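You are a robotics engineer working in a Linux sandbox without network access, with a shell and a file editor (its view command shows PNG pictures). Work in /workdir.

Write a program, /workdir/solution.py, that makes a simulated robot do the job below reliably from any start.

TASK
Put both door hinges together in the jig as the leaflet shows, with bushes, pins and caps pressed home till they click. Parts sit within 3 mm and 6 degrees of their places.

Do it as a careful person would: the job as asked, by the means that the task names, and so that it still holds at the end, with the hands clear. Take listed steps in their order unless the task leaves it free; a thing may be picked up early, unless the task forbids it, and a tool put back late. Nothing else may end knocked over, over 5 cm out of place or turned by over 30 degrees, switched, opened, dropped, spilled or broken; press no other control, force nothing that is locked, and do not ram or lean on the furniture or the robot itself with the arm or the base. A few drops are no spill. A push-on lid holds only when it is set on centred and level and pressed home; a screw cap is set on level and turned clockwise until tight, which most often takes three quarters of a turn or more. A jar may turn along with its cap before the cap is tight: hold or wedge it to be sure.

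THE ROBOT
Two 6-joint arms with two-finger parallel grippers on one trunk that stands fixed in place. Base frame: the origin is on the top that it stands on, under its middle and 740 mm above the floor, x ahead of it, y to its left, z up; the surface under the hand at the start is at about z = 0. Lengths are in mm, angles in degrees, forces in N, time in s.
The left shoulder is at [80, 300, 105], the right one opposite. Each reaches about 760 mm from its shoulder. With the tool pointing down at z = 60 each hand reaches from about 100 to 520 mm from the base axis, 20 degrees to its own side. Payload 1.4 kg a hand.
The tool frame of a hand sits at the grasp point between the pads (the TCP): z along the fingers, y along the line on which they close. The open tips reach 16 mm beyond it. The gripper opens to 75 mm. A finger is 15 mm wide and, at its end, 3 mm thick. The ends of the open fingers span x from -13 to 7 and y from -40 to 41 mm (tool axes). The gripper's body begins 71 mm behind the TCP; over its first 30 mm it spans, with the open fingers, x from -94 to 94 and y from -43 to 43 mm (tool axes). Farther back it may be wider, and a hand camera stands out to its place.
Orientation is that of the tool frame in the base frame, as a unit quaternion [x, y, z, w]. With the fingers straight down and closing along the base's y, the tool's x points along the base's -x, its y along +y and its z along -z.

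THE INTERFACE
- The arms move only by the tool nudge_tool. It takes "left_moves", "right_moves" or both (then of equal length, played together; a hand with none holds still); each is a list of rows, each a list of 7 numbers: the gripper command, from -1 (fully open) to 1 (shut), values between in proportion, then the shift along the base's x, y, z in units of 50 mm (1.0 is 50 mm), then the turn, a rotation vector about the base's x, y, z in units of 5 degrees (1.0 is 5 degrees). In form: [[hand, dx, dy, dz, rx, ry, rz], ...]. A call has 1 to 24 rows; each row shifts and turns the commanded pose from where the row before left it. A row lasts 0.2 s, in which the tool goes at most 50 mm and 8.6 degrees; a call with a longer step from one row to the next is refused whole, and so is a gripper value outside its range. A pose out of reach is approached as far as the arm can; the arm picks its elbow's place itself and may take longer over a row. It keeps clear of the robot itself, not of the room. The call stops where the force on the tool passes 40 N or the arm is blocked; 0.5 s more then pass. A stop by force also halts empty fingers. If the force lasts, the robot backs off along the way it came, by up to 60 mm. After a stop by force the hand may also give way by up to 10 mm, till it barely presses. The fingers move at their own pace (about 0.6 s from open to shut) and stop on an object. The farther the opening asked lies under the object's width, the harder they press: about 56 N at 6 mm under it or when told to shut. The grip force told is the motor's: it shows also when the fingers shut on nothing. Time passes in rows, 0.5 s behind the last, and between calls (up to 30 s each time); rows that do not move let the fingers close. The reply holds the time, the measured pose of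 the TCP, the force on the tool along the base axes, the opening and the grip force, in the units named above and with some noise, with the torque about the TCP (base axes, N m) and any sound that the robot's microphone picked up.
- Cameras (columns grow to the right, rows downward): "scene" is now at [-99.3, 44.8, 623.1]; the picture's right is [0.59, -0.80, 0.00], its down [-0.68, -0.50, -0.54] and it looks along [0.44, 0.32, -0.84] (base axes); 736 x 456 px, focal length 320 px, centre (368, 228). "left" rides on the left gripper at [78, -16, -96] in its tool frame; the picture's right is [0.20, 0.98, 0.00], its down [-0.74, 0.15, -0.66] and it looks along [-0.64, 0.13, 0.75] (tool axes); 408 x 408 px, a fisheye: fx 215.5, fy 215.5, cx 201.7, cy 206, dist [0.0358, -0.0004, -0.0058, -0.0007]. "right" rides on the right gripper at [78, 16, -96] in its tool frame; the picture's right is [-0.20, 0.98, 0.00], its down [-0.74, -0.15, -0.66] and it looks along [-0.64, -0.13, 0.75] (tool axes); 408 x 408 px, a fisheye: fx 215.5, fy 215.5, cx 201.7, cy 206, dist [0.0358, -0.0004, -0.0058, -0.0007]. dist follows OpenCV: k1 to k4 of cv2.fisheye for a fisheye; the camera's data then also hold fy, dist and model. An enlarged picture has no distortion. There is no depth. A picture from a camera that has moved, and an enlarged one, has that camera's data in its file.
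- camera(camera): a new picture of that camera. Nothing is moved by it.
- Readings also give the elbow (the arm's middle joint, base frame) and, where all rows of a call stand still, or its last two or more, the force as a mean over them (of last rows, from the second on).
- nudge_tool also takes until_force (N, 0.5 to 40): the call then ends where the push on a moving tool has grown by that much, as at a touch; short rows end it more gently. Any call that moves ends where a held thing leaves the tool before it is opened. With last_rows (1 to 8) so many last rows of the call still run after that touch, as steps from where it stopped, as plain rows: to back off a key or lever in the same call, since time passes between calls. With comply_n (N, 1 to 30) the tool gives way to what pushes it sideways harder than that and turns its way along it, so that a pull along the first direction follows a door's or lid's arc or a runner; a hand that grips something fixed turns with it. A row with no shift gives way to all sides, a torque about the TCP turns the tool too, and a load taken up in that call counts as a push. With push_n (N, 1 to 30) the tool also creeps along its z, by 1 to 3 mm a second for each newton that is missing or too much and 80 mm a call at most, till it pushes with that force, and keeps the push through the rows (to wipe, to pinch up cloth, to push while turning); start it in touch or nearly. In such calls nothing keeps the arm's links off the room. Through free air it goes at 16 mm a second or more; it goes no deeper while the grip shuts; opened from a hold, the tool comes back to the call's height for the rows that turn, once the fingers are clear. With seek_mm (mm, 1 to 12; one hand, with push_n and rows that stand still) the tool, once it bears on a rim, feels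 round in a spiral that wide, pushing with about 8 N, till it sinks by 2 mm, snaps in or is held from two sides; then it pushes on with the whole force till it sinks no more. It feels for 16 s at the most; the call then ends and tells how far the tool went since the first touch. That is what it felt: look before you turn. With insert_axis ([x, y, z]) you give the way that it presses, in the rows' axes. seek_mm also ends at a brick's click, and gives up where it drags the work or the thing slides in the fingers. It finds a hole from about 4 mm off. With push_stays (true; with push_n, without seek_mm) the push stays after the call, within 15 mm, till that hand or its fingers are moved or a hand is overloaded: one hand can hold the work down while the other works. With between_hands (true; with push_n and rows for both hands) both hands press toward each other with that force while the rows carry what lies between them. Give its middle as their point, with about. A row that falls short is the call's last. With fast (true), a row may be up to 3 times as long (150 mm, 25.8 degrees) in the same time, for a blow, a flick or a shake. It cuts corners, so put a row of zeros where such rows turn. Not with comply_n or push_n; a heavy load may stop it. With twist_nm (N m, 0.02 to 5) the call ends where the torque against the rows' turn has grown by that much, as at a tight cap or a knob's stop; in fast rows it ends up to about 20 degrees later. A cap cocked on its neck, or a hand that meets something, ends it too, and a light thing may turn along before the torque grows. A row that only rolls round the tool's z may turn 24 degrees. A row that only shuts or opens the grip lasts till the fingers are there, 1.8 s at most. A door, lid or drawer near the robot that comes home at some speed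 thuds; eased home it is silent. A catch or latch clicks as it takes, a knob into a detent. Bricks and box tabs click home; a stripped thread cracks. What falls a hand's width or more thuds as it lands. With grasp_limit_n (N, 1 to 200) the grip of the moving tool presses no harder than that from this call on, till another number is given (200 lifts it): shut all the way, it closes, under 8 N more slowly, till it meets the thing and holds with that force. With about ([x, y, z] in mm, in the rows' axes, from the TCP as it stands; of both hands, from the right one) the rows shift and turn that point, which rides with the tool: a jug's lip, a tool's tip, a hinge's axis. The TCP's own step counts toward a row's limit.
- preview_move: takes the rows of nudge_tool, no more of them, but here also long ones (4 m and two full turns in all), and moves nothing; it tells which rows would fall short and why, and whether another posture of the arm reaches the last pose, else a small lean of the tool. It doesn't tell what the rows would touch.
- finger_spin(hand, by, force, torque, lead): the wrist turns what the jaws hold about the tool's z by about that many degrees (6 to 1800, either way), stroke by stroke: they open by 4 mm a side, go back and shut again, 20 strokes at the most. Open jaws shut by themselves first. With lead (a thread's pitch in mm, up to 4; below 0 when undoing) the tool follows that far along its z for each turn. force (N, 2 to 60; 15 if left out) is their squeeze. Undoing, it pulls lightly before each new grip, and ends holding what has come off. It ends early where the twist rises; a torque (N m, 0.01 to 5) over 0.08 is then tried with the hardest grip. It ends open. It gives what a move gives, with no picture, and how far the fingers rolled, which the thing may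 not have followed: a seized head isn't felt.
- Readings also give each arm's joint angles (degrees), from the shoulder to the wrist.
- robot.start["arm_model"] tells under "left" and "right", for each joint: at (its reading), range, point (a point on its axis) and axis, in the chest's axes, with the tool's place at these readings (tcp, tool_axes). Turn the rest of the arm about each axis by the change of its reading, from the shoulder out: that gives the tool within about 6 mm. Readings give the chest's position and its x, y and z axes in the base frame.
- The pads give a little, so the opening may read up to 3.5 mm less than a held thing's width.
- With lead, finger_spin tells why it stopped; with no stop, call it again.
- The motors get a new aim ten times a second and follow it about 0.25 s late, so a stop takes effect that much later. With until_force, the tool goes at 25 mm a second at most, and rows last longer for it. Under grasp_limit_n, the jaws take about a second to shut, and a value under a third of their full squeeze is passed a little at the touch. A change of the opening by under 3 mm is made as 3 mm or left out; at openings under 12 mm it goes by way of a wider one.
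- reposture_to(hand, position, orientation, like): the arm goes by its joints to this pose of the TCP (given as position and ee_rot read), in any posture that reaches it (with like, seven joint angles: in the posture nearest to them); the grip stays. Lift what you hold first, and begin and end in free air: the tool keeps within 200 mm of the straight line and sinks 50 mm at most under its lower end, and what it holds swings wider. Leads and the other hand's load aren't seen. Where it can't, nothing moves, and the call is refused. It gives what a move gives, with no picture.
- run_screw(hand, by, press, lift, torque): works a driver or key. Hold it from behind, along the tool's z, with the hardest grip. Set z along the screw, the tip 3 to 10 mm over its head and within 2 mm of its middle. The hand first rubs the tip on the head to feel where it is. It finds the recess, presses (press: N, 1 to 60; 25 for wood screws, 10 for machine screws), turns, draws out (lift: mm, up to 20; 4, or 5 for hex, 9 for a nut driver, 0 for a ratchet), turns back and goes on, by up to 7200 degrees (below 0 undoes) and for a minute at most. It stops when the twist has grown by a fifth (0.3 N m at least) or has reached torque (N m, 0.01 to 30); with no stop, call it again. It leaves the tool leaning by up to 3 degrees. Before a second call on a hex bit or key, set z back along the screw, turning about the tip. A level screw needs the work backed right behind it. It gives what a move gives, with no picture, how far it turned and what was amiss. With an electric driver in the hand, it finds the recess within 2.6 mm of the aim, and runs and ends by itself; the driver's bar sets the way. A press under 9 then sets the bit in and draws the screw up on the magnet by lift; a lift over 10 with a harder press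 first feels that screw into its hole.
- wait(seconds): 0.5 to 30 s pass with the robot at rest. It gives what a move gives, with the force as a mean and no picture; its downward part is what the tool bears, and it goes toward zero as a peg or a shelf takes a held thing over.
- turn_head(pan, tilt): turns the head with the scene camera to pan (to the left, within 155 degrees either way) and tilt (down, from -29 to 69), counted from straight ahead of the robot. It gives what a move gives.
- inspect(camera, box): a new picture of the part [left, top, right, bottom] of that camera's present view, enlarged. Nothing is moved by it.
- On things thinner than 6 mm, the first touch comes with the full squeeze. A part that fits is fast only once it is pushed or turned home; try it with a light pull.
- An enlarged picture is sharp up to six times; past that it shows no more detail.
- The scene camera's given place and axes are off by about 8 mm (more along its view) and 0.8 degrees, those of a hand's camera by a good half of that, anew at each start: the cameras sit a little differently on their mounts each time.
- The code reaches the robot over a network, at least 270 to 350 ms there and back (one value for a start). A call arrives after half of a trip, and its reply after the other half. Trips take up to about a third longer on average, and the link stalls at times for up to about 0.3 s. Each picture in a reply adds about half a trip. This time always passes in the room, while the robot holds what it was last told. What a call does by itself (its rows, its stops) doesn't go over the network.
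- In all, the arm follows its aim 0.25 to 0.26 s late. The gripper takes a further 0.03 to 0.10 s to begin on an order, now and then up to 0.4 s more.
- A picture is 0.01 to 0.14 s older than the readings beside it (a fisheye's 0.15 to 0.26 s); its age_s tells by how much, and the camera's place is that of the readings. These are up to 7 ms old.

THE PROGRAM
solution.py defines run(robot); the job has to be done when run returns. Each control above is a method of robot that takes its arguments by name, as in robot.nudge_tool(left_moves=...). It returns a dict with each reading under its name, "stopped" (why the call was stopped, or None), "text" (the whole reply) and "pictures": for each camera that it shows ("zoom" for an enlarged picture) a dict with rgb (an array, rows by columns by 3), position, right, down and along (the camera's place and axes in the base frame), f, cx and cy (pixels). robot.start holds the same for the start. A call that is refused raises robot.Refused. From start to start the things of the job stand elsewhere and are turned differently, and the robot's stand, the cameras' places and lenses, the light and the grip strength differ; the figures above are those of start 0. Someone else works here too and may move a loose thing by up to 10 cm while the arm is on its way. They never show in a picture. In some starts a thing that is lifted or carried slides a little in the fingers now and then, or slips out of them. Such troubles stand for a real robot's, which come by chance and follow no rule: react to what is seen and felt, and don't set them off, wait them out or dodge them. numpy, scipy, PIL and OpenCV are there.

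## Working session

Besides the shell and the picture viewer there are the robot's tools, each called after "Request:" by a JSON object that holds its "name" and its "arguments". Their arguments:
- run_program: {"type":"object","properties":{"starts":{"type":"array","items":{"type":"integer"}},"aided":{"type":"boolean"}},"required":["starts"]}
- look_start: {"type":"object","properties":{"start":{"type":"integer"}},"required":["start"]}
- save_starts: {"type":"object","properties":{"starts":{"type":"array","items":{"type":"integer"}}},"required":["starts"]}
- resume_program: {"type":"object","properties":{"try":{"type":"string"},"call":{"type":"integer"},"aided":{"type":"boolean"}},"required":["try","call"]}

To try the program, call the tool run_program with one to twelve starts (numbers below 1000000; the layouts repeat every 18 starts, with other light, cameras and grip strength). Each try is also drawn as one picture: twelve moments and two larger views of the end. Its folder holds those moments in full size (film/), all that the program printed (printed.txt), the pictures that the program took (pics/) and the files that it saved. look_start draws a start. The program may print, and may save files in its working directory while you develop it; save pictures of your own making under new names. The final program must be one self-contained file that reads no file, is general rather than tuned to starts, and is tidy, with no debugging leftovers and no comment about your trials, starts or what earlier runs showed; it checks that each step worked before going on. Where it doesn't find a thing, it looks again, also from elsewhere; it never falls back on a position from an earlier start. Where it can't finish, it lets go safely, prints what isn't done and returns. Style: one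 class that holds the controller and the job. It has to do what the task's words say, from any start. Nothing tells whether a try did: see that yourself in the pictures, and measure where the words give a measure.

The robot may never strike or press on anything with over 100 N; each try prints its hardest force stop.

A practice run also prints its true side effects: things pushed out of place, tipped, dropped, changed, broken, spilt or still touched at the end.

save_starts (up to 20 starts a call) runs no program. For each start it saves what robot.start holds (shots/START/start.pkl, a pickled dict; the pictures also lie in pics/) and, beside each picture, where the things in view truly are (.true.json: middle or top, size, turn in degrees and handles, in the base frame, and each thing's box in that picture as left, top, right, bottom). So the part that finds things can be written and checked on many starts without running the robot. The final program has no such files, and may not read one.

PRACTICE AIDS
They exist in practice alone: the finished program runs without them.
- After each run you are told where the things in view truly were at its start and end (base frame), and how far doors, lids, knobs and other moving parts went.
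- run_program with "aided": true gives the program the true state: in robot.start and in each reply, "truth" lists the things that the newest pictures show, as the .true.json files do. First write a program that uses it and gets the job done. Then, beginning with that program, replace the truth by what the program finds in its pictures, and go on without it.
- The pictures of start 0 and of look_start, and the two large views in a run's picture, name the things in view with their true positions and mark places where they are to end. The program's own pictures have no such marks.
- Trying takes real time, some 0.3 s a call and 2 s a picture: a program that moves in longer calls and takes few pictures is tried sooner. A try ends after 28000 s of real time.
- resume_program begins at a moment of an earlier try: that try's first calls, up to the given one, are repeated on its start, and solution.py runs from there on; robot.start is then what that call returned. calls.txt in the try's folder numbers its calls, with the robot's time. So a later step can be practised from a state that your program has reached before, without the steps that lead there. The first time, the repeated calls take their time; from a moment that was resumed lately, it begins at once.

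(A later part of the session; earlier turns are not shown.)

```bash
cd /workdir && wc -l src/* dev/xcore.py && cat src/41_look.py
```

```text
    13 src/00_head.py
    67 src/10_maths.py
   138 src/15_arm.py
    90 src/20_shapes.py
   198 src/25_models.py
   228 src/30_vision.py
   126 src/40_core.py
   242 src/41_look.py
   136 src/42_move.py
   186 src/43_plan.py
   388 src/44_job.py
    31 dev/xcore.py
  1843 total
    # --------------------------------------------------------------- looking
    @staticmethod
    def read_pose(picture):
        u, _, v = np.linalg.svd(np.array([picture["right"], picture["down"], picture["along"]], float).T)
        return frame(picture["position"], u @ v)

    def picture(self, camera, points=None):
        """A picture of that camera, enlarged as far as it still takes in the points."""
        lens = self.robot.start["pictures"][camera]
        middle = np.array(lens["rgb"].shape[1::-1]) / 2
        half = middle * (0.8 if camera in SIDE else 1)
        if points is not None:
            P = apply(inv(self.pose(camera + " camera")), points)
            angle = np.arctan2(norm(P[:, :2]), P[:, 2]).clip(0, 1.2)
            radius = angle * (1 + lens["dist"][0] * angle ** 2) if camera in SIDE else np.tan(angle)
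            uv = np.clip((lens["cx"], lens["cy"]) + lens["f"] * radius[:, None] * unit(P[:, :2]), middle - half, middle + half)
            small = middle * max((np.ptp(uv, axis=0) / middle).max() / 2, 0.18)
            middle, half = np.clip((uv.min(0) + uv.max(0)) / 2, middle - half + small, middle + half - small), small
        picture = self.ask("inspect", camera=camera, box=[int(v) for v in np.r_[middle - half, middle + half]])["pictures"]["zoom"]
        if camera not in SIDE:
            self.head = self.read_pose(picture)
        rgb = cv2.GaussianBlur(np.float32(picture["rgb"]) * self.gains[camera], (0, 0), 0.8)
        view = view_of(rgb, float(picture["f"]), np.array([picture["cx"], picture["cy"]]) - 0.5, np.full(rgb.shape[:2], FAR, np.float32))
        if points is not None and view.f > 5.5 * norm(P.mean(0)):
            view = shrunk(view, 5 * norm(P.mean(0)) / view.f)
        view.source, view.camera = camera, camera + " camera"
        self.shade(view)
        return view

    def shade(self, view):
        """Mark where the robot itself shows in the picture."""
        balls = [np.c_[np.linspace(*POLE[:2], 60), np.full(60, POLE[2])]]
        for hand, arm in self.arms.items():
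            own = arm_balls(hand, arm.opening)
            own = own[own[:, 0] < (2 if hand == view.source else 7)]
            balls.append(np.c_[place_balls(chain(hand, self.true_joints(hand)), own), own[:, 4]])
        balls = np.vstack(balls)
        P = apply(inv(self.pose(view.camera)), balls[:, :3])
        for k in np.argsort(-P[:, 2]):
            if P[k, 2] > max(2 * balls[k, 3], 0.4 * norm(P[k])):
                rays = unit(P[k]) + balls[k, 3] / norm(P[k]) * GLOBE
                cv2.fillConvexPoly(view.depth, cv2.convexHull(project(view, 1000 * rays).astype(np.int32)), float(P[k, 2]))

    def screens(self, view, name):
        """The things that may hide this one in the picture, with their poses in the camera's frame."""
        names = self.things() + [view.source] * (view.source in SIDE)
        return [(self.model(n), self.pose(n, view.camera)) for n in names if n != name]

    def observe(self, view, name, doubt=None, about=None):
        """Find the thing in the picture near where it is expected, and learn from it. Tells whether it was found.

        A doubt says how far it may have moved meanwhile; that is believed only where it fits the picture clearly better."""
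        prior, J = self.relation(name, view.camera)
        model, kind, best = self.model(name), kind_of(name), None
        ray = inv(prior)[:3, 3] - model.middle
        spread = J @ self.cov @ J.T + 0.01 * np.eye(6)
        spread[:3, :3] += np.outer(ray, ray) * (0.002 if name == "jig" else 0.025 if kind in ROUND else 0.006) ** 2
        for more in [np.zeros((6, 6))] + ([] if doubt is None else [self.spread_of(name, doubt, about)]):
            fit = locate(view, model, prior, spread + more, self.screens(view, name))
            fit.step, fit.more = twist(inv(prior) @ fit.pose), more
            surprise = fit.step @ np.linalg.solve(spread + more, fit.step)
            if fit.found >= (0.45 if kind in LOOKS else 0.5) and fit.count >= 15 and surprise < (60 if doubt is None else 30):
                best = fit if not best or fit.support > 1.12 * best.support and fit.found > best.found else best
            if not more.any() or best is None or best is fit:
                self.trail("observe", view, name, prior, fit, surprise)
        if best:
            self.loosen(name, best.more)
            self.learn(J, spread + best.more, best.step, best.information)
        return bool(best)

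    def look(self, hand, name, margin, doubt=None):
        """Take a picture of the thing and observe it. Tells whether it was found."""
        return self.observe(self.picture(hand, self.bounds(name, margin)), name, doubt)

    # ------------------------------------------------------------- searching
    def from_above(self, view, image, height):
        """The image as a map of the bench at that height."""
        P = apply(inv(self.pose(view.camera)), GRID + height * Z)
        uv = np.where(P[..., 2:] > 30, project(view, P), -9).astype(np.float32)
        return cv2.remap(np.float32(image), uv[..., 0], uv[..., 1], cv2.INTER_LINEAR)

    def spots(self, view, name, near):
        """Places where something of the thing's colour and size lies that nothing known accounts for, the likeliest first."""
        kind, model = kind_of(name), self.model(name)
        known = cv2.dilate(np.uint8(view.depth < FAR), np.ones((3, 3) if near is None else (19, 19)))
        ground = np.zeros_like(known)
        tops = [SHAPES["jig"], SHAPES["board"]] * (near is not None) + [FEET] * (kind in LOOKS)
        for other, at in self.screens(view, name) + [(FEET, inv(self.pose(view.camera)))]:
            for piece in other.solids:
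                P = apply(at, np.vstack([piece.points, piece.edges[:, :3]]))
                if (P[:, 2] > 20).sum() > 2:
                    hull = cv2.convexHull(project(view, P[P[:, 2] > 20]).astype(np.int32))
                    cv2.fillConvexPoly(ground if any(other is top for top in tops) else known, hull, 1)
        known, bench, grey = cv2.dilate(known, np.ones((3, 3))), likeness(view.rgb, "bench"), view.rgb.mean(2) + 1
        darker = ramp(1 - grey / cv2.dilate(grey, np.ones((31, 31))), 0.15, 0.4) * (1 - likeness(view.rgb, "yellow"))
        own = likeness(view.rgb, LOOKS[kind]) if kind in LOOKS else np.where(ground, darker, 1) * (1 - bench)
        layers = np.dstack([own * (1 - known), np.maximum(bench, ground) * (1 - known), 1 - known])
        own, around, shown = np.moveaxis(self.from_above(view, layers, min(model.middle[2], 22)), -1, 0)
        narrow, wide = (lambda image, share=share: cv2.GaussianBlur(image, (0, 0), share * model.size / CELL) for share in (0.18, 0.5))
        score = (narrow(own) - wide(own)) * ramp(wide(around) / (wide(shown) + 1e-6), 0.25, 0.55)
        peaks = (score > 0.06) & (score == cv2.dilate(score, np.ones((7, 7))))
        places = GRID[peaks] + min(model.middle[2], 22) * Z
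        doubt = 1 if near is None else 1 + (norm(places[:, :2] - near[:2]) / 120) ** 2
        return places[np.argsort(-score[peaks] / doubt)]

    def top_at(self, spot, margin=0.0):
        """How high the surface is on which a thing would lie there."""
        tops = [top for name, top in (("jig", PLATE_TOP), ("board", BOARD_TOP)) if name in self.things()
                and (np.abs(apply(inv(self.pose(name)), spot)[:2]) < self.model(name).high[:2] + margin).all()]
        return max(tops, default=0.0)

    def recognise(self, view, name, model, poses, reach, least, lean=1.0):
        """Search the picture for the thing near these poses, and take note of it where it is found."""
        fit = search(view, self.pose(view.camera), model, poses, reach, self.screens(view, name), lean)
        self.trail("observe", view, name, fit.pose, fit, -1)
        shown = fit.count / max(len(outline(whole_view(view), model, fit.pose).P), 1)
        if fit.found < least + 0.4 * max(0.75 - shown, 0) or fit.count < 40:
            return False
        ray = inv(fit.pose)[:3, 3] - model.middle
        self.declare(name, view.camera, fit.pose, np.zeros(6))
        self.loosen(name, np.diag([4, 4, 4, 9, 9, 9]) + np.outer(*[np.r_[0.04 * ray, 0, 0, 0]] * 2), fit.pose @ frame(model.middle))
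        self.hand_over(name, None)
        if lean == 1:
            at = self.pose(name)
            rest = max(poses, key=lambda pose: pose[2, :3] @ at[2, :3])
            level = flat(0, 0, 0, yaw_of(at @ inv(rest))) @ rest
            level[:2, 3] += (apply(at, model.middle) - apply(level, model.middle))[:2]
            self.assume(name, None, level, (FAR, FAR, 0.2, 0.1, 0.1, FAR), model.middle)
        return True

    def seek(self, view, name, near, tried):
        """Take a closer look at the places in the picture where the thing may be. Tells whether it was found.

        A part that is lost may have fallen over, and on the jig or at an edge it may lean any way."""
        kind, model = kind_of(name), self.model(name)
        if kind == "leaflet":
            return self.seek_leaflet(view)
        if kind == "board":
            model = group(model, [(SHAPES[part], np.array([x, y, z])) for part, (x, z) in BOARD.items() for y in (-40, 40)])
        misses = self.nodes[name].misses if near is not None else []
        fresh = [spot for spot in self.spots(view, name, near) if all(norm(spot - other) > 25 for other in tried.setdefault(kind, []))
                 and sum(norm((spot - miss)[:2]) < 25 for miss in misses) < 3]
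        for spot in fresh[:4]:
            tried[kind].append(spot)
            close = self.picture(view.source, spot + corners(*np.outer((-0.62, 0.62), (1, 1, 0.4)) * (model.size + 20)))
            floor = self.top_at(spot) if near is not None else 0.0
            uneven = near is not None and (floor == PLATE_TOP or self.top_at(spot, model.size / 3) != self.top_at(spot, -model.size / 3))
            nearby = norm(spot - self.pose(view.camera)[:3, 3]) < (1.5 if near is None else 2.5) * model.size
            places = [spot] + [spot + rot(Z * turn) @ X * 0.17 * model.size for turn in range(0, 360 * nearby, 60)]
            poses = [flat(*place[:2], floor, yaw) @ rest for rest in rests(kind)[:1 if near is None else None]
                     for yaw in range(0, 1 if kind in ROUND and abs(rest[2, 2]) > 0.9 else 360, 10) for place in places]
            if uneven:
                leans = self.chance.normal(0, 8, (len(poses), 3)) * (1, 1, 0)
                poses += [frame(spot + 5 * Z, rot(lean)) @ shifted(pose, -spot) for pose, lean in zip(poses, leans)]
            if self.recognise(close, name, model, poses, 0.3 * model.size, 0.56, 12.0 if uneven else 1.0):
                if kind == "board":
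                    self.take_stock(close)
                return True
        return False

    def seek_leaflet(self, view):
        """The leaflet stands behind the jig, with its back to the wall."""
        if "jig" not in self.things():
            return False
        jig = self.pose("jig")
        poses = [jig @ flat(x, 345, 0, yaw) for x in (-100, 0, 100) for yaw in (-12, -6, 0, 6, 12)]
        if not self.recognise(view, "leaflet", SHAPES["leaflet"], poses, 70, 0.5):
            return False
        self.wall = np.r_[-jig[:3, 1], (self.bounds("leaflet") @ jig[:3, 1]).max()]
        return True

    def take_stock(self, view):
        """Put the small parts at their places on the board, each first one at the place that is seen to hold it more surely."""
        board = self.pose("board", view.camera)
        for kind, (x, z) in BOARD.items():
            places = [frame((x, y, z)) for y in (-40, 40)]
            fits = [refine(view, SHAPES[kind], board @ at, board @ at, (3, 3, 2, 1, 1, 1), [(SHAPES["board"], board)]) for at in places]
            for station, k in enumerate(np.argsort([-fit.found if fit.count > 10 else -0.5 for fit in fits])):
                self.declare(f"{kind} {station}", "board", places[k], (2, 2, 0.3, 0.5, 0.5, 0.01))

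    def head_views(self, pans):
        for pan in pans:
            self.ask("turn_head", pan=float(np.clip(pan, -150, 150)), tilt=64.0)
            self.loosen("scene camera", (0.5, 0.5, 0.5, 0.1, 0.1, 0.1))
            view = self.picture("scene")
            self.bench = np.maximum(self.bench, self.from_above(view, likeness(view.rgb, "bench"), 0))
            yield view

    def hand_views(self, near, count, name=None):
        """Pictures from a hand over one part of the bench after another, the nearest to the place first."""
        places = GRID[::30, ::30][cv2.GaussianBlur(self.bench, (0, 0), 10)[::30, ::30] > 0.15]
        for place in [near] + sorted(places, key=lambda place: norm(place - near))[1:count]:
            tools = self.stances(place, (130,))
            costs = {hand: self.costs(hand, tools[:, None], 75) + 3 * (hand != self.active) for hand in SIDE}
            hand = min(SIDE, key=lambda hand: costs[hand].min())
            if costs[hand].min() < np.inf:
                with suppress(RuntimeError):
                    self.take_turn(hand)
                    self.arms[hand].opening = 75.0
                    self.go(hand, tools[costs[hand].argmin()])
                if name:
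                    self.nodes[name].lost = True
                yield self.picture(hand)

    def overviews(self, near):
        """Pictures in which to search: from the working hand, from the head, and then from the hands moved about."""
        if self.active:
            self.grip(self.active, 75 if self.pose(self.active)[2, 3] > FLOOR + 15 else self.arms[self.active].opening)
            yield self.picture(self.active)
        pan = self.robot.start["head pan, tilt"][0] if near is None else np.degrees(np.arctan2(near[1], max(near[0], 0) + 150))
        yield from self.head_views(pan + np.array([0, -45, 45]))
        if self.wall is not None:
            yield from self.hand_views(self.middle("jig") if near is None else near, 5)
            for hand in SIDE:
                self.park(hand)
        yield from self.head_views(pan + np.array([-20, 20, -100, 100]))
        if self.wall is not None:
            yield from self.hand_views(self.middle("jig") if near is None else near, 24)

    def survey(self):
        """Look from one place after another until the jig, the leaflet, the board and the leaves are found."""
        names = ["jig", "leaflet", "board", "fork 0", "fork 1", "body 0", "body 1"]
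        for view in self.overviews(None):
            tried = {}
            names = [name for name in names if not self.seek(view, name, None, tried)]
            if not names:
                return
        raise LookupError("can't find the " + " and the ".join(names))

    def find_again(self, name):
        """Search for a lost part around where it was first missed. What is seen from afar has to pass a close look too."""
        node = self.nodes[name]
        for view in self.overviews(node.misses[0]):
            self.trail("seek", name)
            if self.seek(view, name, node.misses[0], {}):
                place = self.middle(name)
                if view.source in SIDE and norm((place - self.pose(view.source)[:3, 3])[:2]) < 90:
                    return
                if all(self.seek(close, name, place, {}) for close in self.hand_views(place, 1, name)):
                    return
                node.misses.append(place)
        raise LookupError(f"can't find the {name}")
```

```bash
cd /workdir && cat src/44_job.py && cat dev/xcore.py && cat mkx.sh && cat dev/x5.py dev/x7.py
```

```text
    # --------------------------------------------------------------- the job
    def park(self, hand):
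        arm = self.arms[hand]
        for _ in range(3):
            if not arm.parked:
                try:
                    self.go(hand, forward(hand, arm.rest))
                    arm.parked = True
                except RuntimeError:
                    self.choose_rest(hand)
        if not arm.parked:
            raise RuntimeError(f"the {hand} arm doesn't get out of the way")

    def take_turn(self, hand):
        """Clear the other arm away. A hand's first turn begins with looks at its fingers and at the jig, which show its errors."""
        self.park(OTHER[hand])
        arm, self.active = self.arms[hand], hand
        arm.parked = False
        if arm.known:
            return
        arm.known, arm.opening = True, 40.0
        tools = np.vstack([self.stances(apply(self.pose("jig"), (x, 20, 0)), (125,)) for x in (-60, 0, 60)])
        costs, postures = self.costs(hand, tools[:, None], 40), backward(hand, tools)
        for visit in range(3):
            if costs.min() < np.inf:
                self.go(hand, tools[costs.argmin()])
            if visit == 0:
                self.grip(hand, 40)
                self.look(hand, hand, 10)
            if costs.min() < np.inf:
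                self.observe(self.picture(hand, apply(self.pose("jig"), corners((-100, -55, 12), (100, 80, 35)))), "jig")
                costs += 12 * np.exp(-(norm(postures - postures[costs.argmin()]) / 70) ** 2)

    def host(self, name):
        """The thing that takes the part."""
        host = STEPS[kind_of(name)].host
        return host if host == "jig" else f"{host} {name.split()[1]}"

    def seat(self, name):
        """Where the part belongs, level and facing the way the jig does."""
        jig, place = self.pose("jig"), STEPS[kind_of(name)].seat
        if kind_of(name) in ROUND:
            return frame(apply(self.pose(self.host(name)), place), jig[:3, :3])
        return jig @ frame(place + X * STATIONS[int(name.split()[1])])

    def off_seat(self, name):
        """How far the part is from its seat, along the jig's axes, and by what angle."""
        off = inv(self.seat(name)) @ self.pose(name)
        return off[:3, 3], tilt_of(off) if kind_of(name) in ROUND else norm(rotvec(off))

    def is_placed(self, name):
        """Whether the part sits in its seat, or over it where it has yet to be pressed. A body comes down with its fork."""
        shift, angle = self.off_seat(name)
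        if kind_of(name) == "body" and name.replace("body", "fork") in self.riders(name):
            return norm(shift[:2]) < 4 and shift[2] < 9 and angle < 10
        return norm(shift[:2]) < 2.2 and -2 < shift[2] < 2 + STEPS[kind_of(name)].proud and angle < 5

    def has_entered(self, name):
        """Whether the part is so far into or onto its host that lifting it might lift that too."""
        shift, angle = self.off_seat(name)
        if kind_of(name) == "fork":
            return norm(self.pose(name, self.host(name))[:3, 3]) < 26 and shift[2] < 10 and angle < 25
        return kind_of(name) == "pin" and norm(shift[:2]) < 3 and shift[2] < 32

    def foot_room(self, name, stop):
        """How far the part keeps from the arms' feet at that stop on its way in."""
        y, z, _ = STEPS[kind_of(name)].stops[stop]
        return foot_gap(apply(self.seat(name) @ frame((0, y, z)), self.model(name).dots)).min()

    def pick(self, name, aside):
        """Choose a hand and a grip that serve for the seat as well, or else for a place to regrip at, and take the part up."""
        kind, pose = kind_of(name), self.pose(name)
        for steep in (False, True):
            grips = grips_of(kind, steep)
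            here = {hand: self.grip_costs(hand, name, grips, self.way_up(name, pose), 14) for hand in SIDE}
            plan = self.best_carry(grips, here, {hand: self.grip_costs(hand, name, grips, self.way_in(name), 7) for hand in SIDE})
            if plan.cost < DEAR and not aside:
                break
        else:
            plan.cost += aside * FAR
            plan = plan if self.has_entered(name) else min(plan, self.relay(name, grips, here), key=lambda option: option.cost)
        if plan.cost >= FAR:
            self.lose(name, "can't be taken where it seems to lie")
        hand, arm = plan.hand, self.arms[plan.hand]
        self.trail("pick", name, hand, plan.cost, plan.width, rotvec(plan.grip @ DOWN4))
        if not arm.known:
            return self.take_turn(hand)
        self.take_turn(hand)
        arm.opening = plan.width + 14
        self.go(hand, self.way_up(name, self.pose(name))[1] @ plan.grip)
        self.loosen(name, (1, 1, 0.2, 0.3, 0.3, 1))
        turns = kind not in ROUND or tilt_of(pose) > 20
        if not self.look(hand, name, 22, (8, 8, 1 + 7 * (tilt_of(pose) > 20), 2, 2, 10 * turns)):
            self.lose(name, "isn't where it was")
        if self.room(hand, backward(hand, self.pose(name) @ plan.grip)[None], arm.opening, skip=name).min() < -3:
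            raise RuntimeError(f"no room to take the {name} that way")
        self.line(hand, shifted(self.pose(name) @ plan.grip, 17 * Z), 15)
        view = self.picture(hand, self.bounds(name, 6))
        self.observe(view, hand)
        if not self.observe(view, name, (3, 3, 3, 3, 3, 3 * turns)):
            self.lose(name, "isn't where it was")
        self.settle(hand, self.pose(name) @ plan.grip, 1.2)
        self.grip(hand, 0)
        arm.width = self.state[hand + "_gripper_width"]
        self.trail("gripped", arm.width, twist(plan.grip @ self.pose(name, hand)))
        if not max(plan.width - 4, plan.width / 2) < arm.width < plan.width + 2:
            self.grip(hand, max(arm.width, plan.width) + 12)
            self.loosen(name, (5, 5, 1, 2, 2, 8))
            raise RuntimeError(f"the grip on the {name} failed")
        self.take_hold(hand, name, plan.grip)
        arm.aside, arm.place, self.nodes[name].misses = plan.place is not None, plan.place, []
        if kind == "fork" and self.has_entered(name):
            return self.slide_home(hand, name)
        self.line(hand, shifted(self.pose(hand), 22 * Z), 6)
        self.lift(hand, max(20, FLOOR - self.bounds(name)[:, 2].min()))

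    def take_hold(self, hand, name, grip):
        """Note that the part is in the hand: the pads have centred it between them and squared it up."""
        self.arms[hand].load = name
        self.hand_over(name, hand)
        square = FAR if kind_of(name) in ROUND else 0.3
        self.loosen(name, (0.5, 5, 0.4, 5, 1, 5 * (square < 1)), frame(PAD))
        self.assume(name, hand, inv(grip), (FAR, 0.25, FAR, 0.6, FAR, square), apply(grip, PAD))

    def watch_load(self, view, name):
        """Observe the part in the hand, allowing for its having slid or swung between the pads."""
        self.loosen(name, 0.15 * SLIDE, frame(PAD))
        return any(self.observe(view, name, doubt * SLIDE, frame(PAD)) for doubt in (4, 10))

    def watch_seat(self, hand, name):
        """Look at the held part and at what is to take it."""
        around = apply(self.seat(name), corners((-25, -25, 0), (25, 25, STEPS[kind_of(name)].entry)))
        view = self.picture(hand, np.vstack([self.bounds(name, 4), around]))
        host = self.host(name)
        seen = [self.observe(view, thing) for thing in dict.fromkeys(("jig", host))]
        if not self.watch_load(view, name) or not seen[-1]:
            self.trail("!! unseen", name, seen)
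        self.trail("off seat", *self.off_seat(name), "in hand", twist(self.pose(name, hand) @ DOWN4))

    def deliver(self, hand, name):
        """Take the held part to its seat or, where this grip doesn't allow that, to a place where it can be taken anew."""
        self.watch_load(self.picture(hand, self.bounds(name, 10)), name)
        self.trail("deliver", name)
        turns = np.array([flat(0, 0, 0, yaw) for yaw in range(0, 360 if kind_of(name) in ROUND else 1, 10)])
        count = np.ones(len(turns))
        grips = SimpleNamespace(pose=turns @ self.pose(hand, name), width=self.arms[hand].width * count, dislike=0, family=0 * count.astype(int))
        costs = self.grip_costs(hand, name, grips, self.way_in(name), 7)
        if costs.min() < np.inf and not self.arms[hand].aside:
            return self.install(hand, name, turns[costs.argmin()])
        place = self.relay(name, grips, {hand: 0 * count}, self.arms[hand].place).place
        self.arms[hand].place = None
        if place is None:
            self.arms[hand].aside = False
            raise RuntimeError(f"no place to put the {name} down")
        way = self.way_up(name, place)
        goal = place @ grips.pose[self.grip_costs(hand, name, grips, way, 10).argmin()]
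        self.go(hand, shifted(goal, way[1][:3, 3] - place[:3, 3]))
        self.line(hand, shifted(goal, 8 * Z))
        self.line(hand, shifted(goal, -2.5 * Z), 3, push=0)
        self.release(hand, None)
        self.loosen(name, (2, 2, 2, 3, 3, 3))
        self.assume(name, None, shifted(place, -Z * apply(place, self.model(name).dots)[:, 2].min()), (FAR, FAR, 0.3, 0.3, 0.3, FAR))

    def feed(self, hand, goal, way, give, short):
        """Push the held part along the way to the tool's goal, and work it in with small circles where it catches.

        Tells whether it got there, or no more than so much short of it."""
        beyond = shifted(goal, give * way)
        self.line(hand, beyond, 2.5, push=0)
        u = unit(np.cross(way, (1, 1, 1) - way * sum(way)))
        for radius in (1.2, 2.4, 3.6, 0):
            lag = (goal[:3, 3] - self.pose(hand)[:3, 3]) @ way
            self.trail("feed", radius, "lag %.1f" % lag, self.pose(hand)[:3, 3] - goal[:3, 3], self.state[hand + "_ft_force"])
            if lag < short or not radius:
                return lag < short
            circle = [radius * rot(way * angle) @ u for angle in range(0, 450, 45)] + [np.zeros(3)]
            self.follow(hand, backward(hand, np.array([shifted(beyond, step) for step in circle])), push=0)

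    def install(self, hand, name, turn):
        """Line the held part up over its seat, feed it in and let go. Each time it catches, the aim is spread a little wider."""
        step, node = STEPS[kind_of(name)], self.nodes[name]

        def tool_for(y, z):
            spread = rot(Z * 137 * node.tries) @ X * min(0.7 * np.sqrt(node.tries), 2) * (node.tries % 3 > 1) * (z >= step.stops[0][1])
            return self.seat(name) @ frame(spread * (1, kind_of(name) != "fork", 0) + (0, y, z)) @ turn @ self.pose(hand, name)

        start = step.stops[0][0]
        self.go(hand, tool_for(start, step.hover))
        self.watch_seat(hand, name)
        for _ in range(4):
            for _ in range(3):
                self.settle(hand, tool_for(start, step.entry + 3), 0.7)
                self.watch_seat(hand, name)
                if norm((tool_for(start, step.entry + 3) - self.pose(hand))[:2, 3]) < 0.8:
                    break
            node.clicks = self.clicks
            last = (start, step.entry + 3)
            for y, z, short in step.stops:
                way = self.seat(name)[:3, :3] @ unit(np.r_[0, y - last[0], z - last[1]])
                if not self.feed(hand, tool_for(y, z), way, step.give, short + 0.1 * min(node.tries, 8)):
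                    break
                last = (y, z)
            else:
                if kind_of(name) not in ROUND:
                    self.watch_seat(hand, name)
                if kind_of(name) in ROUND or norm(self.off_seat(name)[0][:2]) < 4.5 and self.off_seat(name)[1] < 6:
                    self.release(hand, self.host(name))
                    return self.settle_in(hand, name)
            node.tries += 1
            if self.has_entered(name) and (kind_of(name) == "pin" or last != step.stops[0][:2] and self.off_seat(name)[0][1] > -4):
                break
            self.line(hand, shifted(self.pose(hand), self.seat(name)[:3, 1] * min(start - self.off_seat(name)[0][1], 0) * (start < 0)), 5)
            self.line(hand, tool_for(start, step.entry + 4), 5)
        self.arms[hand].aside = node.tries % 12 >= 8 and not self.riders(name)[1:]
        raise RuntimeError(f"the {name} doesn't go in")

    def slide_home(self, hand, name):
        """Bring a held fork that is on its knuckle already down between the rails and up to its stop."""
        self.watch_seat(hand, name)
        shift, seat = self.off_seat(name)[0], self.seat(name)
        self.line(hand, seat @ frame(shift.clip((0, -FAR, 0), (0, -2, FAR))) @ self.pose(hand, name), 2.5, push=0)
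        for place, way in (((0, min(shift[1], -2), 0), -Z), ((0, 0, 0), seat[:3, 1])):
            self.feed(hand, seat @ frame(place) @ self.pose(hand, name), way, 2.5, 1.2)
        self.release(hand, self.host(name))
        for part in (self.host(name), name):
            self.settle_in(hand, part)

    def release(self, hand, parent):
        """Ease off, open the fingers and draw them up."""
        self.follow(hand, [self.true_joints(hand)], push=0)
        self.let_go(hand, parent)
        self.grip(hand, self.arms[hand].width + 8)
        self.lift(hand, 24)

    def settle_in(self, hand, name):
        """See where the part that was let go has come to rest."""
        step, host = STEPS[kind_of(name)], self.host(name)
        snaps = step.proud > 0
        rest = inv(self.pose(host)) @ shifted(self.seat(name), Z * step.rest)
        self.declare(name, host, rest, (0.8, 0.8, 0.2 + 3 * snaps, 0.2 + 1.5 * snaps, 0.2 + 1.5 * snaps, 1.5 * (kind_of(name) not in ROUND)))
        if not self.inspect(hand, name):
            self.lose(name, "isn't in its seat")

    def inspect(self, hand, name):
        """Look at a part in the jig, at first close to its seat and then more widely. Tells whether it was found."""
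        view = self.picture(hand, self.bounds(name, 14))
        for thing in dict.fromkeys(("jig", self.host(name))):
            self.observe(view, thing)
        doubt = np.array([3, 3, 5, 6, 6, 5 * (kind_of(name) not in ROUND)])
        found = any(self.observe(view, name, times * doubt) for times in (1, 2.5))
        self.trail("rests", name, found, *self.off_seat(name))
        return found

    def press(self, name):
        """Press the part with the fingertips, harder and harder, till it clicks."""
        step, model = STEPS[kind_of(name)], self.model(name)
        axes = np.array([pointing(yaw, pitch) for yaw in range(0, 360, 10) for pitch in range(-35, 46, 5)])
        tips = np.c_[-0.6 - 6.9 * np.clip(axes[:, 2, 0] / 0.15, -1, 1), np.zeros(len(axes)), np.full(len(axes), 16)]
        tools = np.array([frame(model.high[2] * Z - R @ tip, R) for R, tip in zip(axes, tips)])
        way = np.array([shifted(self.seat(name), Z * z) for z in (0, step.proud + 10)])
        costs = {hand: self.costs(hand, way @ tools[:, None], step.tips, name) + 25 * axes[:, 2, 0] ** 2
                 + norm((backward(hand, way[1] @ tools) - self.true_joints(hand)) * JOINT_WEIGHT) / 10 for hand in SIDE}
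        hand = min(SIDE, key=lambda hand: costs[hand].min())
        if costs[hand].min() == np.inf:
            raise RuntimeError(f"no way to press the {name}")
        tool = tools[costs[hand].argmin()]
        self.take_turn(hand)
        moved = norm((backward(hand, way[1] @ tool) - self.true_joints(hand)) * JOINT_WEIGHT)
        self.arms[hand].opening = step.tips
        self.go(hand, way[1] @ tool)
        if moved > 15:
            self.inspect(hand, name)
        shift = self.off_seat(name)[0] * (0.5, 0.5, 1)
        touch = self.seat(name) @ frame(shift) @ tool
        self.settle(hand, shifted(touch, 3.5 * Z), 1.0)
        self.line(hand, touch, 2.5, push=3)
        force = 10.0
        for _ in range(16):
            if self.clicks > self.nodes[name].clicks or self.state[hand + "_ft_force"][2] > 32:
                break
            touch[2, 3] = min(touch[2, 3], self.pose(hand)[2, 3])
            self.follow(hand, [backward(hand, touch)] * 3, push=force)
            self.trail("press", int(force), self.pose(hand)[:3, 3] - (self.seat(name) @ tool)[:3, 3], self.state[hand + "_ft_force"], self.state.get("heard"))
            force += 7 if force < 24 else 4 * (force < 28 or touch[2, 3] - self.pose(hand)[2, 3] < 2)
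        touch[2, 3] = self.pose(hand)[2, 3]
        self.follow(hand, [backward(hand, touch)] * 2, push=0)
        self.lift(hand, 22)
        self.loosen(name, (0.3, 0.3, step.proud / 2, 1, 1, 0))
        if self.clicks > self.nodes[name].clicks:
            self.assume(name, None, self.seat(name), (FAR, FAR, 0.5, 0.5, 0.5, FAR))
        self.inspect(hand, name)

    def recover(self):
        """After trouble, get the working hand clear of what is under it. A part that has entered its host stays there."""
        hand = self.active
        if hand:
            name = self.arms[hand].load
            if name and self.has_entered(name):
                self.release(hand, self.host(name))
                self.loosen(name, (1, 1, 2, 1, 1, 1))
                self.inspect(hand, name)
            self.lift(hand, float(np.clip(FLOOR + 20 - self.pose(hand)[2, 3], 0, 60)))

    def fit(self, name, aside=False):
        """Do whatever the part needs next until it is in its place or, with aside, out of the jig."""
        trouble, last, node = None, "too many tries", self.nodes[name]
        node.clicks = self.clicks
        for _ in range(30):
            try:
                if trouble:
                    trouble = None
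                    self.recover()
                holder = next((hand for hand, arm in self.arms.items() if arm.load == name), None)
                if holder:
                    self.deliver(holder, name)
                elif self.is_lost(name):
                    self.find_again(name)
                elif aside and not self.top_at(self.middle(name)):
                    return
                elif aside or not self.is_placed(name):
                    self.pick(name, aside)
                elif STEPS[kind_of(name)].proud and self.clicks == node.clicks:
                    self.press(name)
                else:
                    return
            except (RuntimeError, self.robot.Refused) as error:
                trouble = last = error
                self.trail("!!", name, error)
        raise RuntimeError(last)

    def swap_stations(self):
        """From now on the leaves and bushes meant for one station are meant for the other."""
        swap = {f"{kind} {i}": f"{kind} {1 - i}" for kind in ("body", "bush", "fork") for i in (0, 1)}
        self.nodes = {swap.get(name, name): node for name, node in self.nodes.items()}
        for node in self.nodes.values():
            node.parent = swap.get(node.parent, node.parent)

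    def lift_across(self, station):
        """Where an arm's foot bars the fork's slide, put the fork on at the other station and let the two bodies change places."""
        other = 1 - station
        self.fit(f"fork {other}")
        self.fit(f"body {station}", aside=True)
        self.swap_stations()
        self.fit(f"body {station}")
        self.loosen(f"fork {station}", (1, 3, 1, 2, 1, 2))
        self.inspect(self.active, f"fork {station}")
        self.fit(f"fork {station}")
        self.fit(f"body {other}")

    def set_down(self):
        """Put whatever a hand holds on the bench, and get clear of it."""
        for _ in range(4):
            with suppress(RuntimeError, self.robot.Refused):
                self.recover()
                for hand, arm in self.arms.items():
                    if arm.load:
                        arm.aside = True
                        self.deliver(hand, arm.load)
                return

    def assemble(self):
        """Work through the leaflet. A hinge that can't be finished is left as far as it got."""
        for name in PARTS:
            station = name.split()[1]
            try:
                if name == "fork 0":
                    for barred in (0, 1):
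                        if self.foot_room(f"fork {barred}", 0) < 3 and self.foot_room(f"fork {barred}", -1) > SEAT_ROOM:
                            self.lift_across(barred)
                if any(part.endswith(station) for part in self.undone):
                    raise RuntimeError("the step before it isn't done")
                if kind_of(name) == "fork" and self.foot_room(name, -1) <= SEAT_ROOM:
                    raise RuntimeError("the block that an arm stands on takes up its seat")
                self.fit(name)
                self.trail("DONE", name, self.state["clock"])
            except (RuntimeError, LookupError, self.robot.Refused) as error:
                self.undone[name] = error
                self.trail("FAILED", name, error)
                self.set_down()

    def work(self):
        self.survey()
        for hand in SIDE:
            self.choose_rest(hand)
        self.assemble()
        self.recover()
        for hand in SIDE:
            self.park(hand)

class Abort(BaseException): pass
class Dev(HingeAssembly):
    errors=0
    def trail(s,what,*a):
        if what=='observe':
            view,name,prior,fit,surprise=a
            print('   #%d see %-9s found %.2f n %3d surprise %4.1f'%(len(s.robot.log)-1,name,fit.found,fit.count,surprise),twist(inv(prior)@fit.pose) if surprise>=0 else (s.pose(view.camera)@fit.pose)[:3,3])
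            s.robot.note('observe',name,prior,fit.pose,fit.found,{n:s.pose(n,view.camera) for n in s.things()+list(SIDE)},s.state[view.source+'_gripper_width'] if view.source in SIDE else 0,view.camera)
        else: print('#%d'%(len(s.robot.log)-1),what,*a)
        if what in('DONE','FAILED'): s.errors=0
        if what in('pick','seek','deliver') or what.startswith('!!'):
            import zlib,pickle
            s.robot.note('state',zlib.compress(pickle.dumps({**{k:v for k,v in vars(s).items() if k not in('robot','undone')},'bench':np.uint8(s.bench*255),'state':{k:v for k,v in s.state.items() if k!='pictures'}})))
        if what.startswith('!!'):
            s.errors+=1
            if s.errors>=globals().get('PATIENCE',5): raise LookupError('patience %s'%(a,))
class Dropper(Dev):
    """opens the fingers once for each chosen part somewhere on its way"""
    def send(s,hand,aims,check=False):
        arm=s.arms[hand]; name=arm.load
        if check and name in s.todrop and not arm.aside and len(aims)>5:
            s.todrop.remove(name); k=int(s.rng.uniform(.05,1)**1.5*(len(aims)-3))+1
            if k>1: super().send(hand,aims[:k-1],check)
            rows=[]; last=arm.aim
            for j,aim in enumerate(aims[k-1:k+2]):
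                rows.append([float(v) for v in np.r_[1-(arm.width+14)/37.5,np.clip((aim-last)[:3,3]/50,-.55,.55),np.clip(rotvec(aim@inv(last))/5,-.95,.95)]])
                last=frame(last[:3,3]+50*np.array(rows[-1][1:4]),rot(5*np.array(rows[-1][4:]))@last[:3,:3])
            s.ask('nudge_tool',**{hand+'_moves':rows}); arm.aim=last; s.trail('DROPPED',name,s.middle(name))
            return super().send(hand,[arm.aim])
        return super().send(hand,aims,check)
#!/bin/bash
# ./mkx.sh xN.py : dev build;  ./mkx.sh : final build
cd /workdir; (for f in src/[0-3]*.py; do cat $f; echo; echo; done; for f in src/4*.py; do cat $f; echo; done) > solution.py
if [ -n "$1" ]; then cat dev/xcore.py dev/$1 dev/rec.py >> solution.py; fi
python3 -c "
import time;t=time.time();exec(open('solution.py').read());print('ok',time.time()-t)"
WATCHDOG=1100
def main(robot):
    d=Dev(robot)
    try: d.work()
    except (RuntimeError,LookupError,Abort) as e: print('!! GAVE UP',repr(e)); _tb.print_exc(file=__import__('sys').stdout)
    print('!! undone',{k:str(v) for k,v in d.undone.items() if 'before' not in str(v)})
WATCHDOG=1500; PATIENCE=7
def main(robot):
    d=Dropper(robot); d.rng=np.random.default_rng(int(abs(robot.start['left_position'][0]*1000+robot.start['right_position'][1]*77)))
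    d.todrop=[n for n in PARTS if kind_of(n) in('body','fork') or d.rng.random()<.4]
    try: d.work()
    except (RuntimeError,LookupError,Abort) as e: print('!! GAVE UP',repr(e)); _tb.print_exc(file=__import__('sys').stdout)
    print('!! undone',{k:str(v) for k,v in d.undone.items() if 'before' not in str(v)})
```

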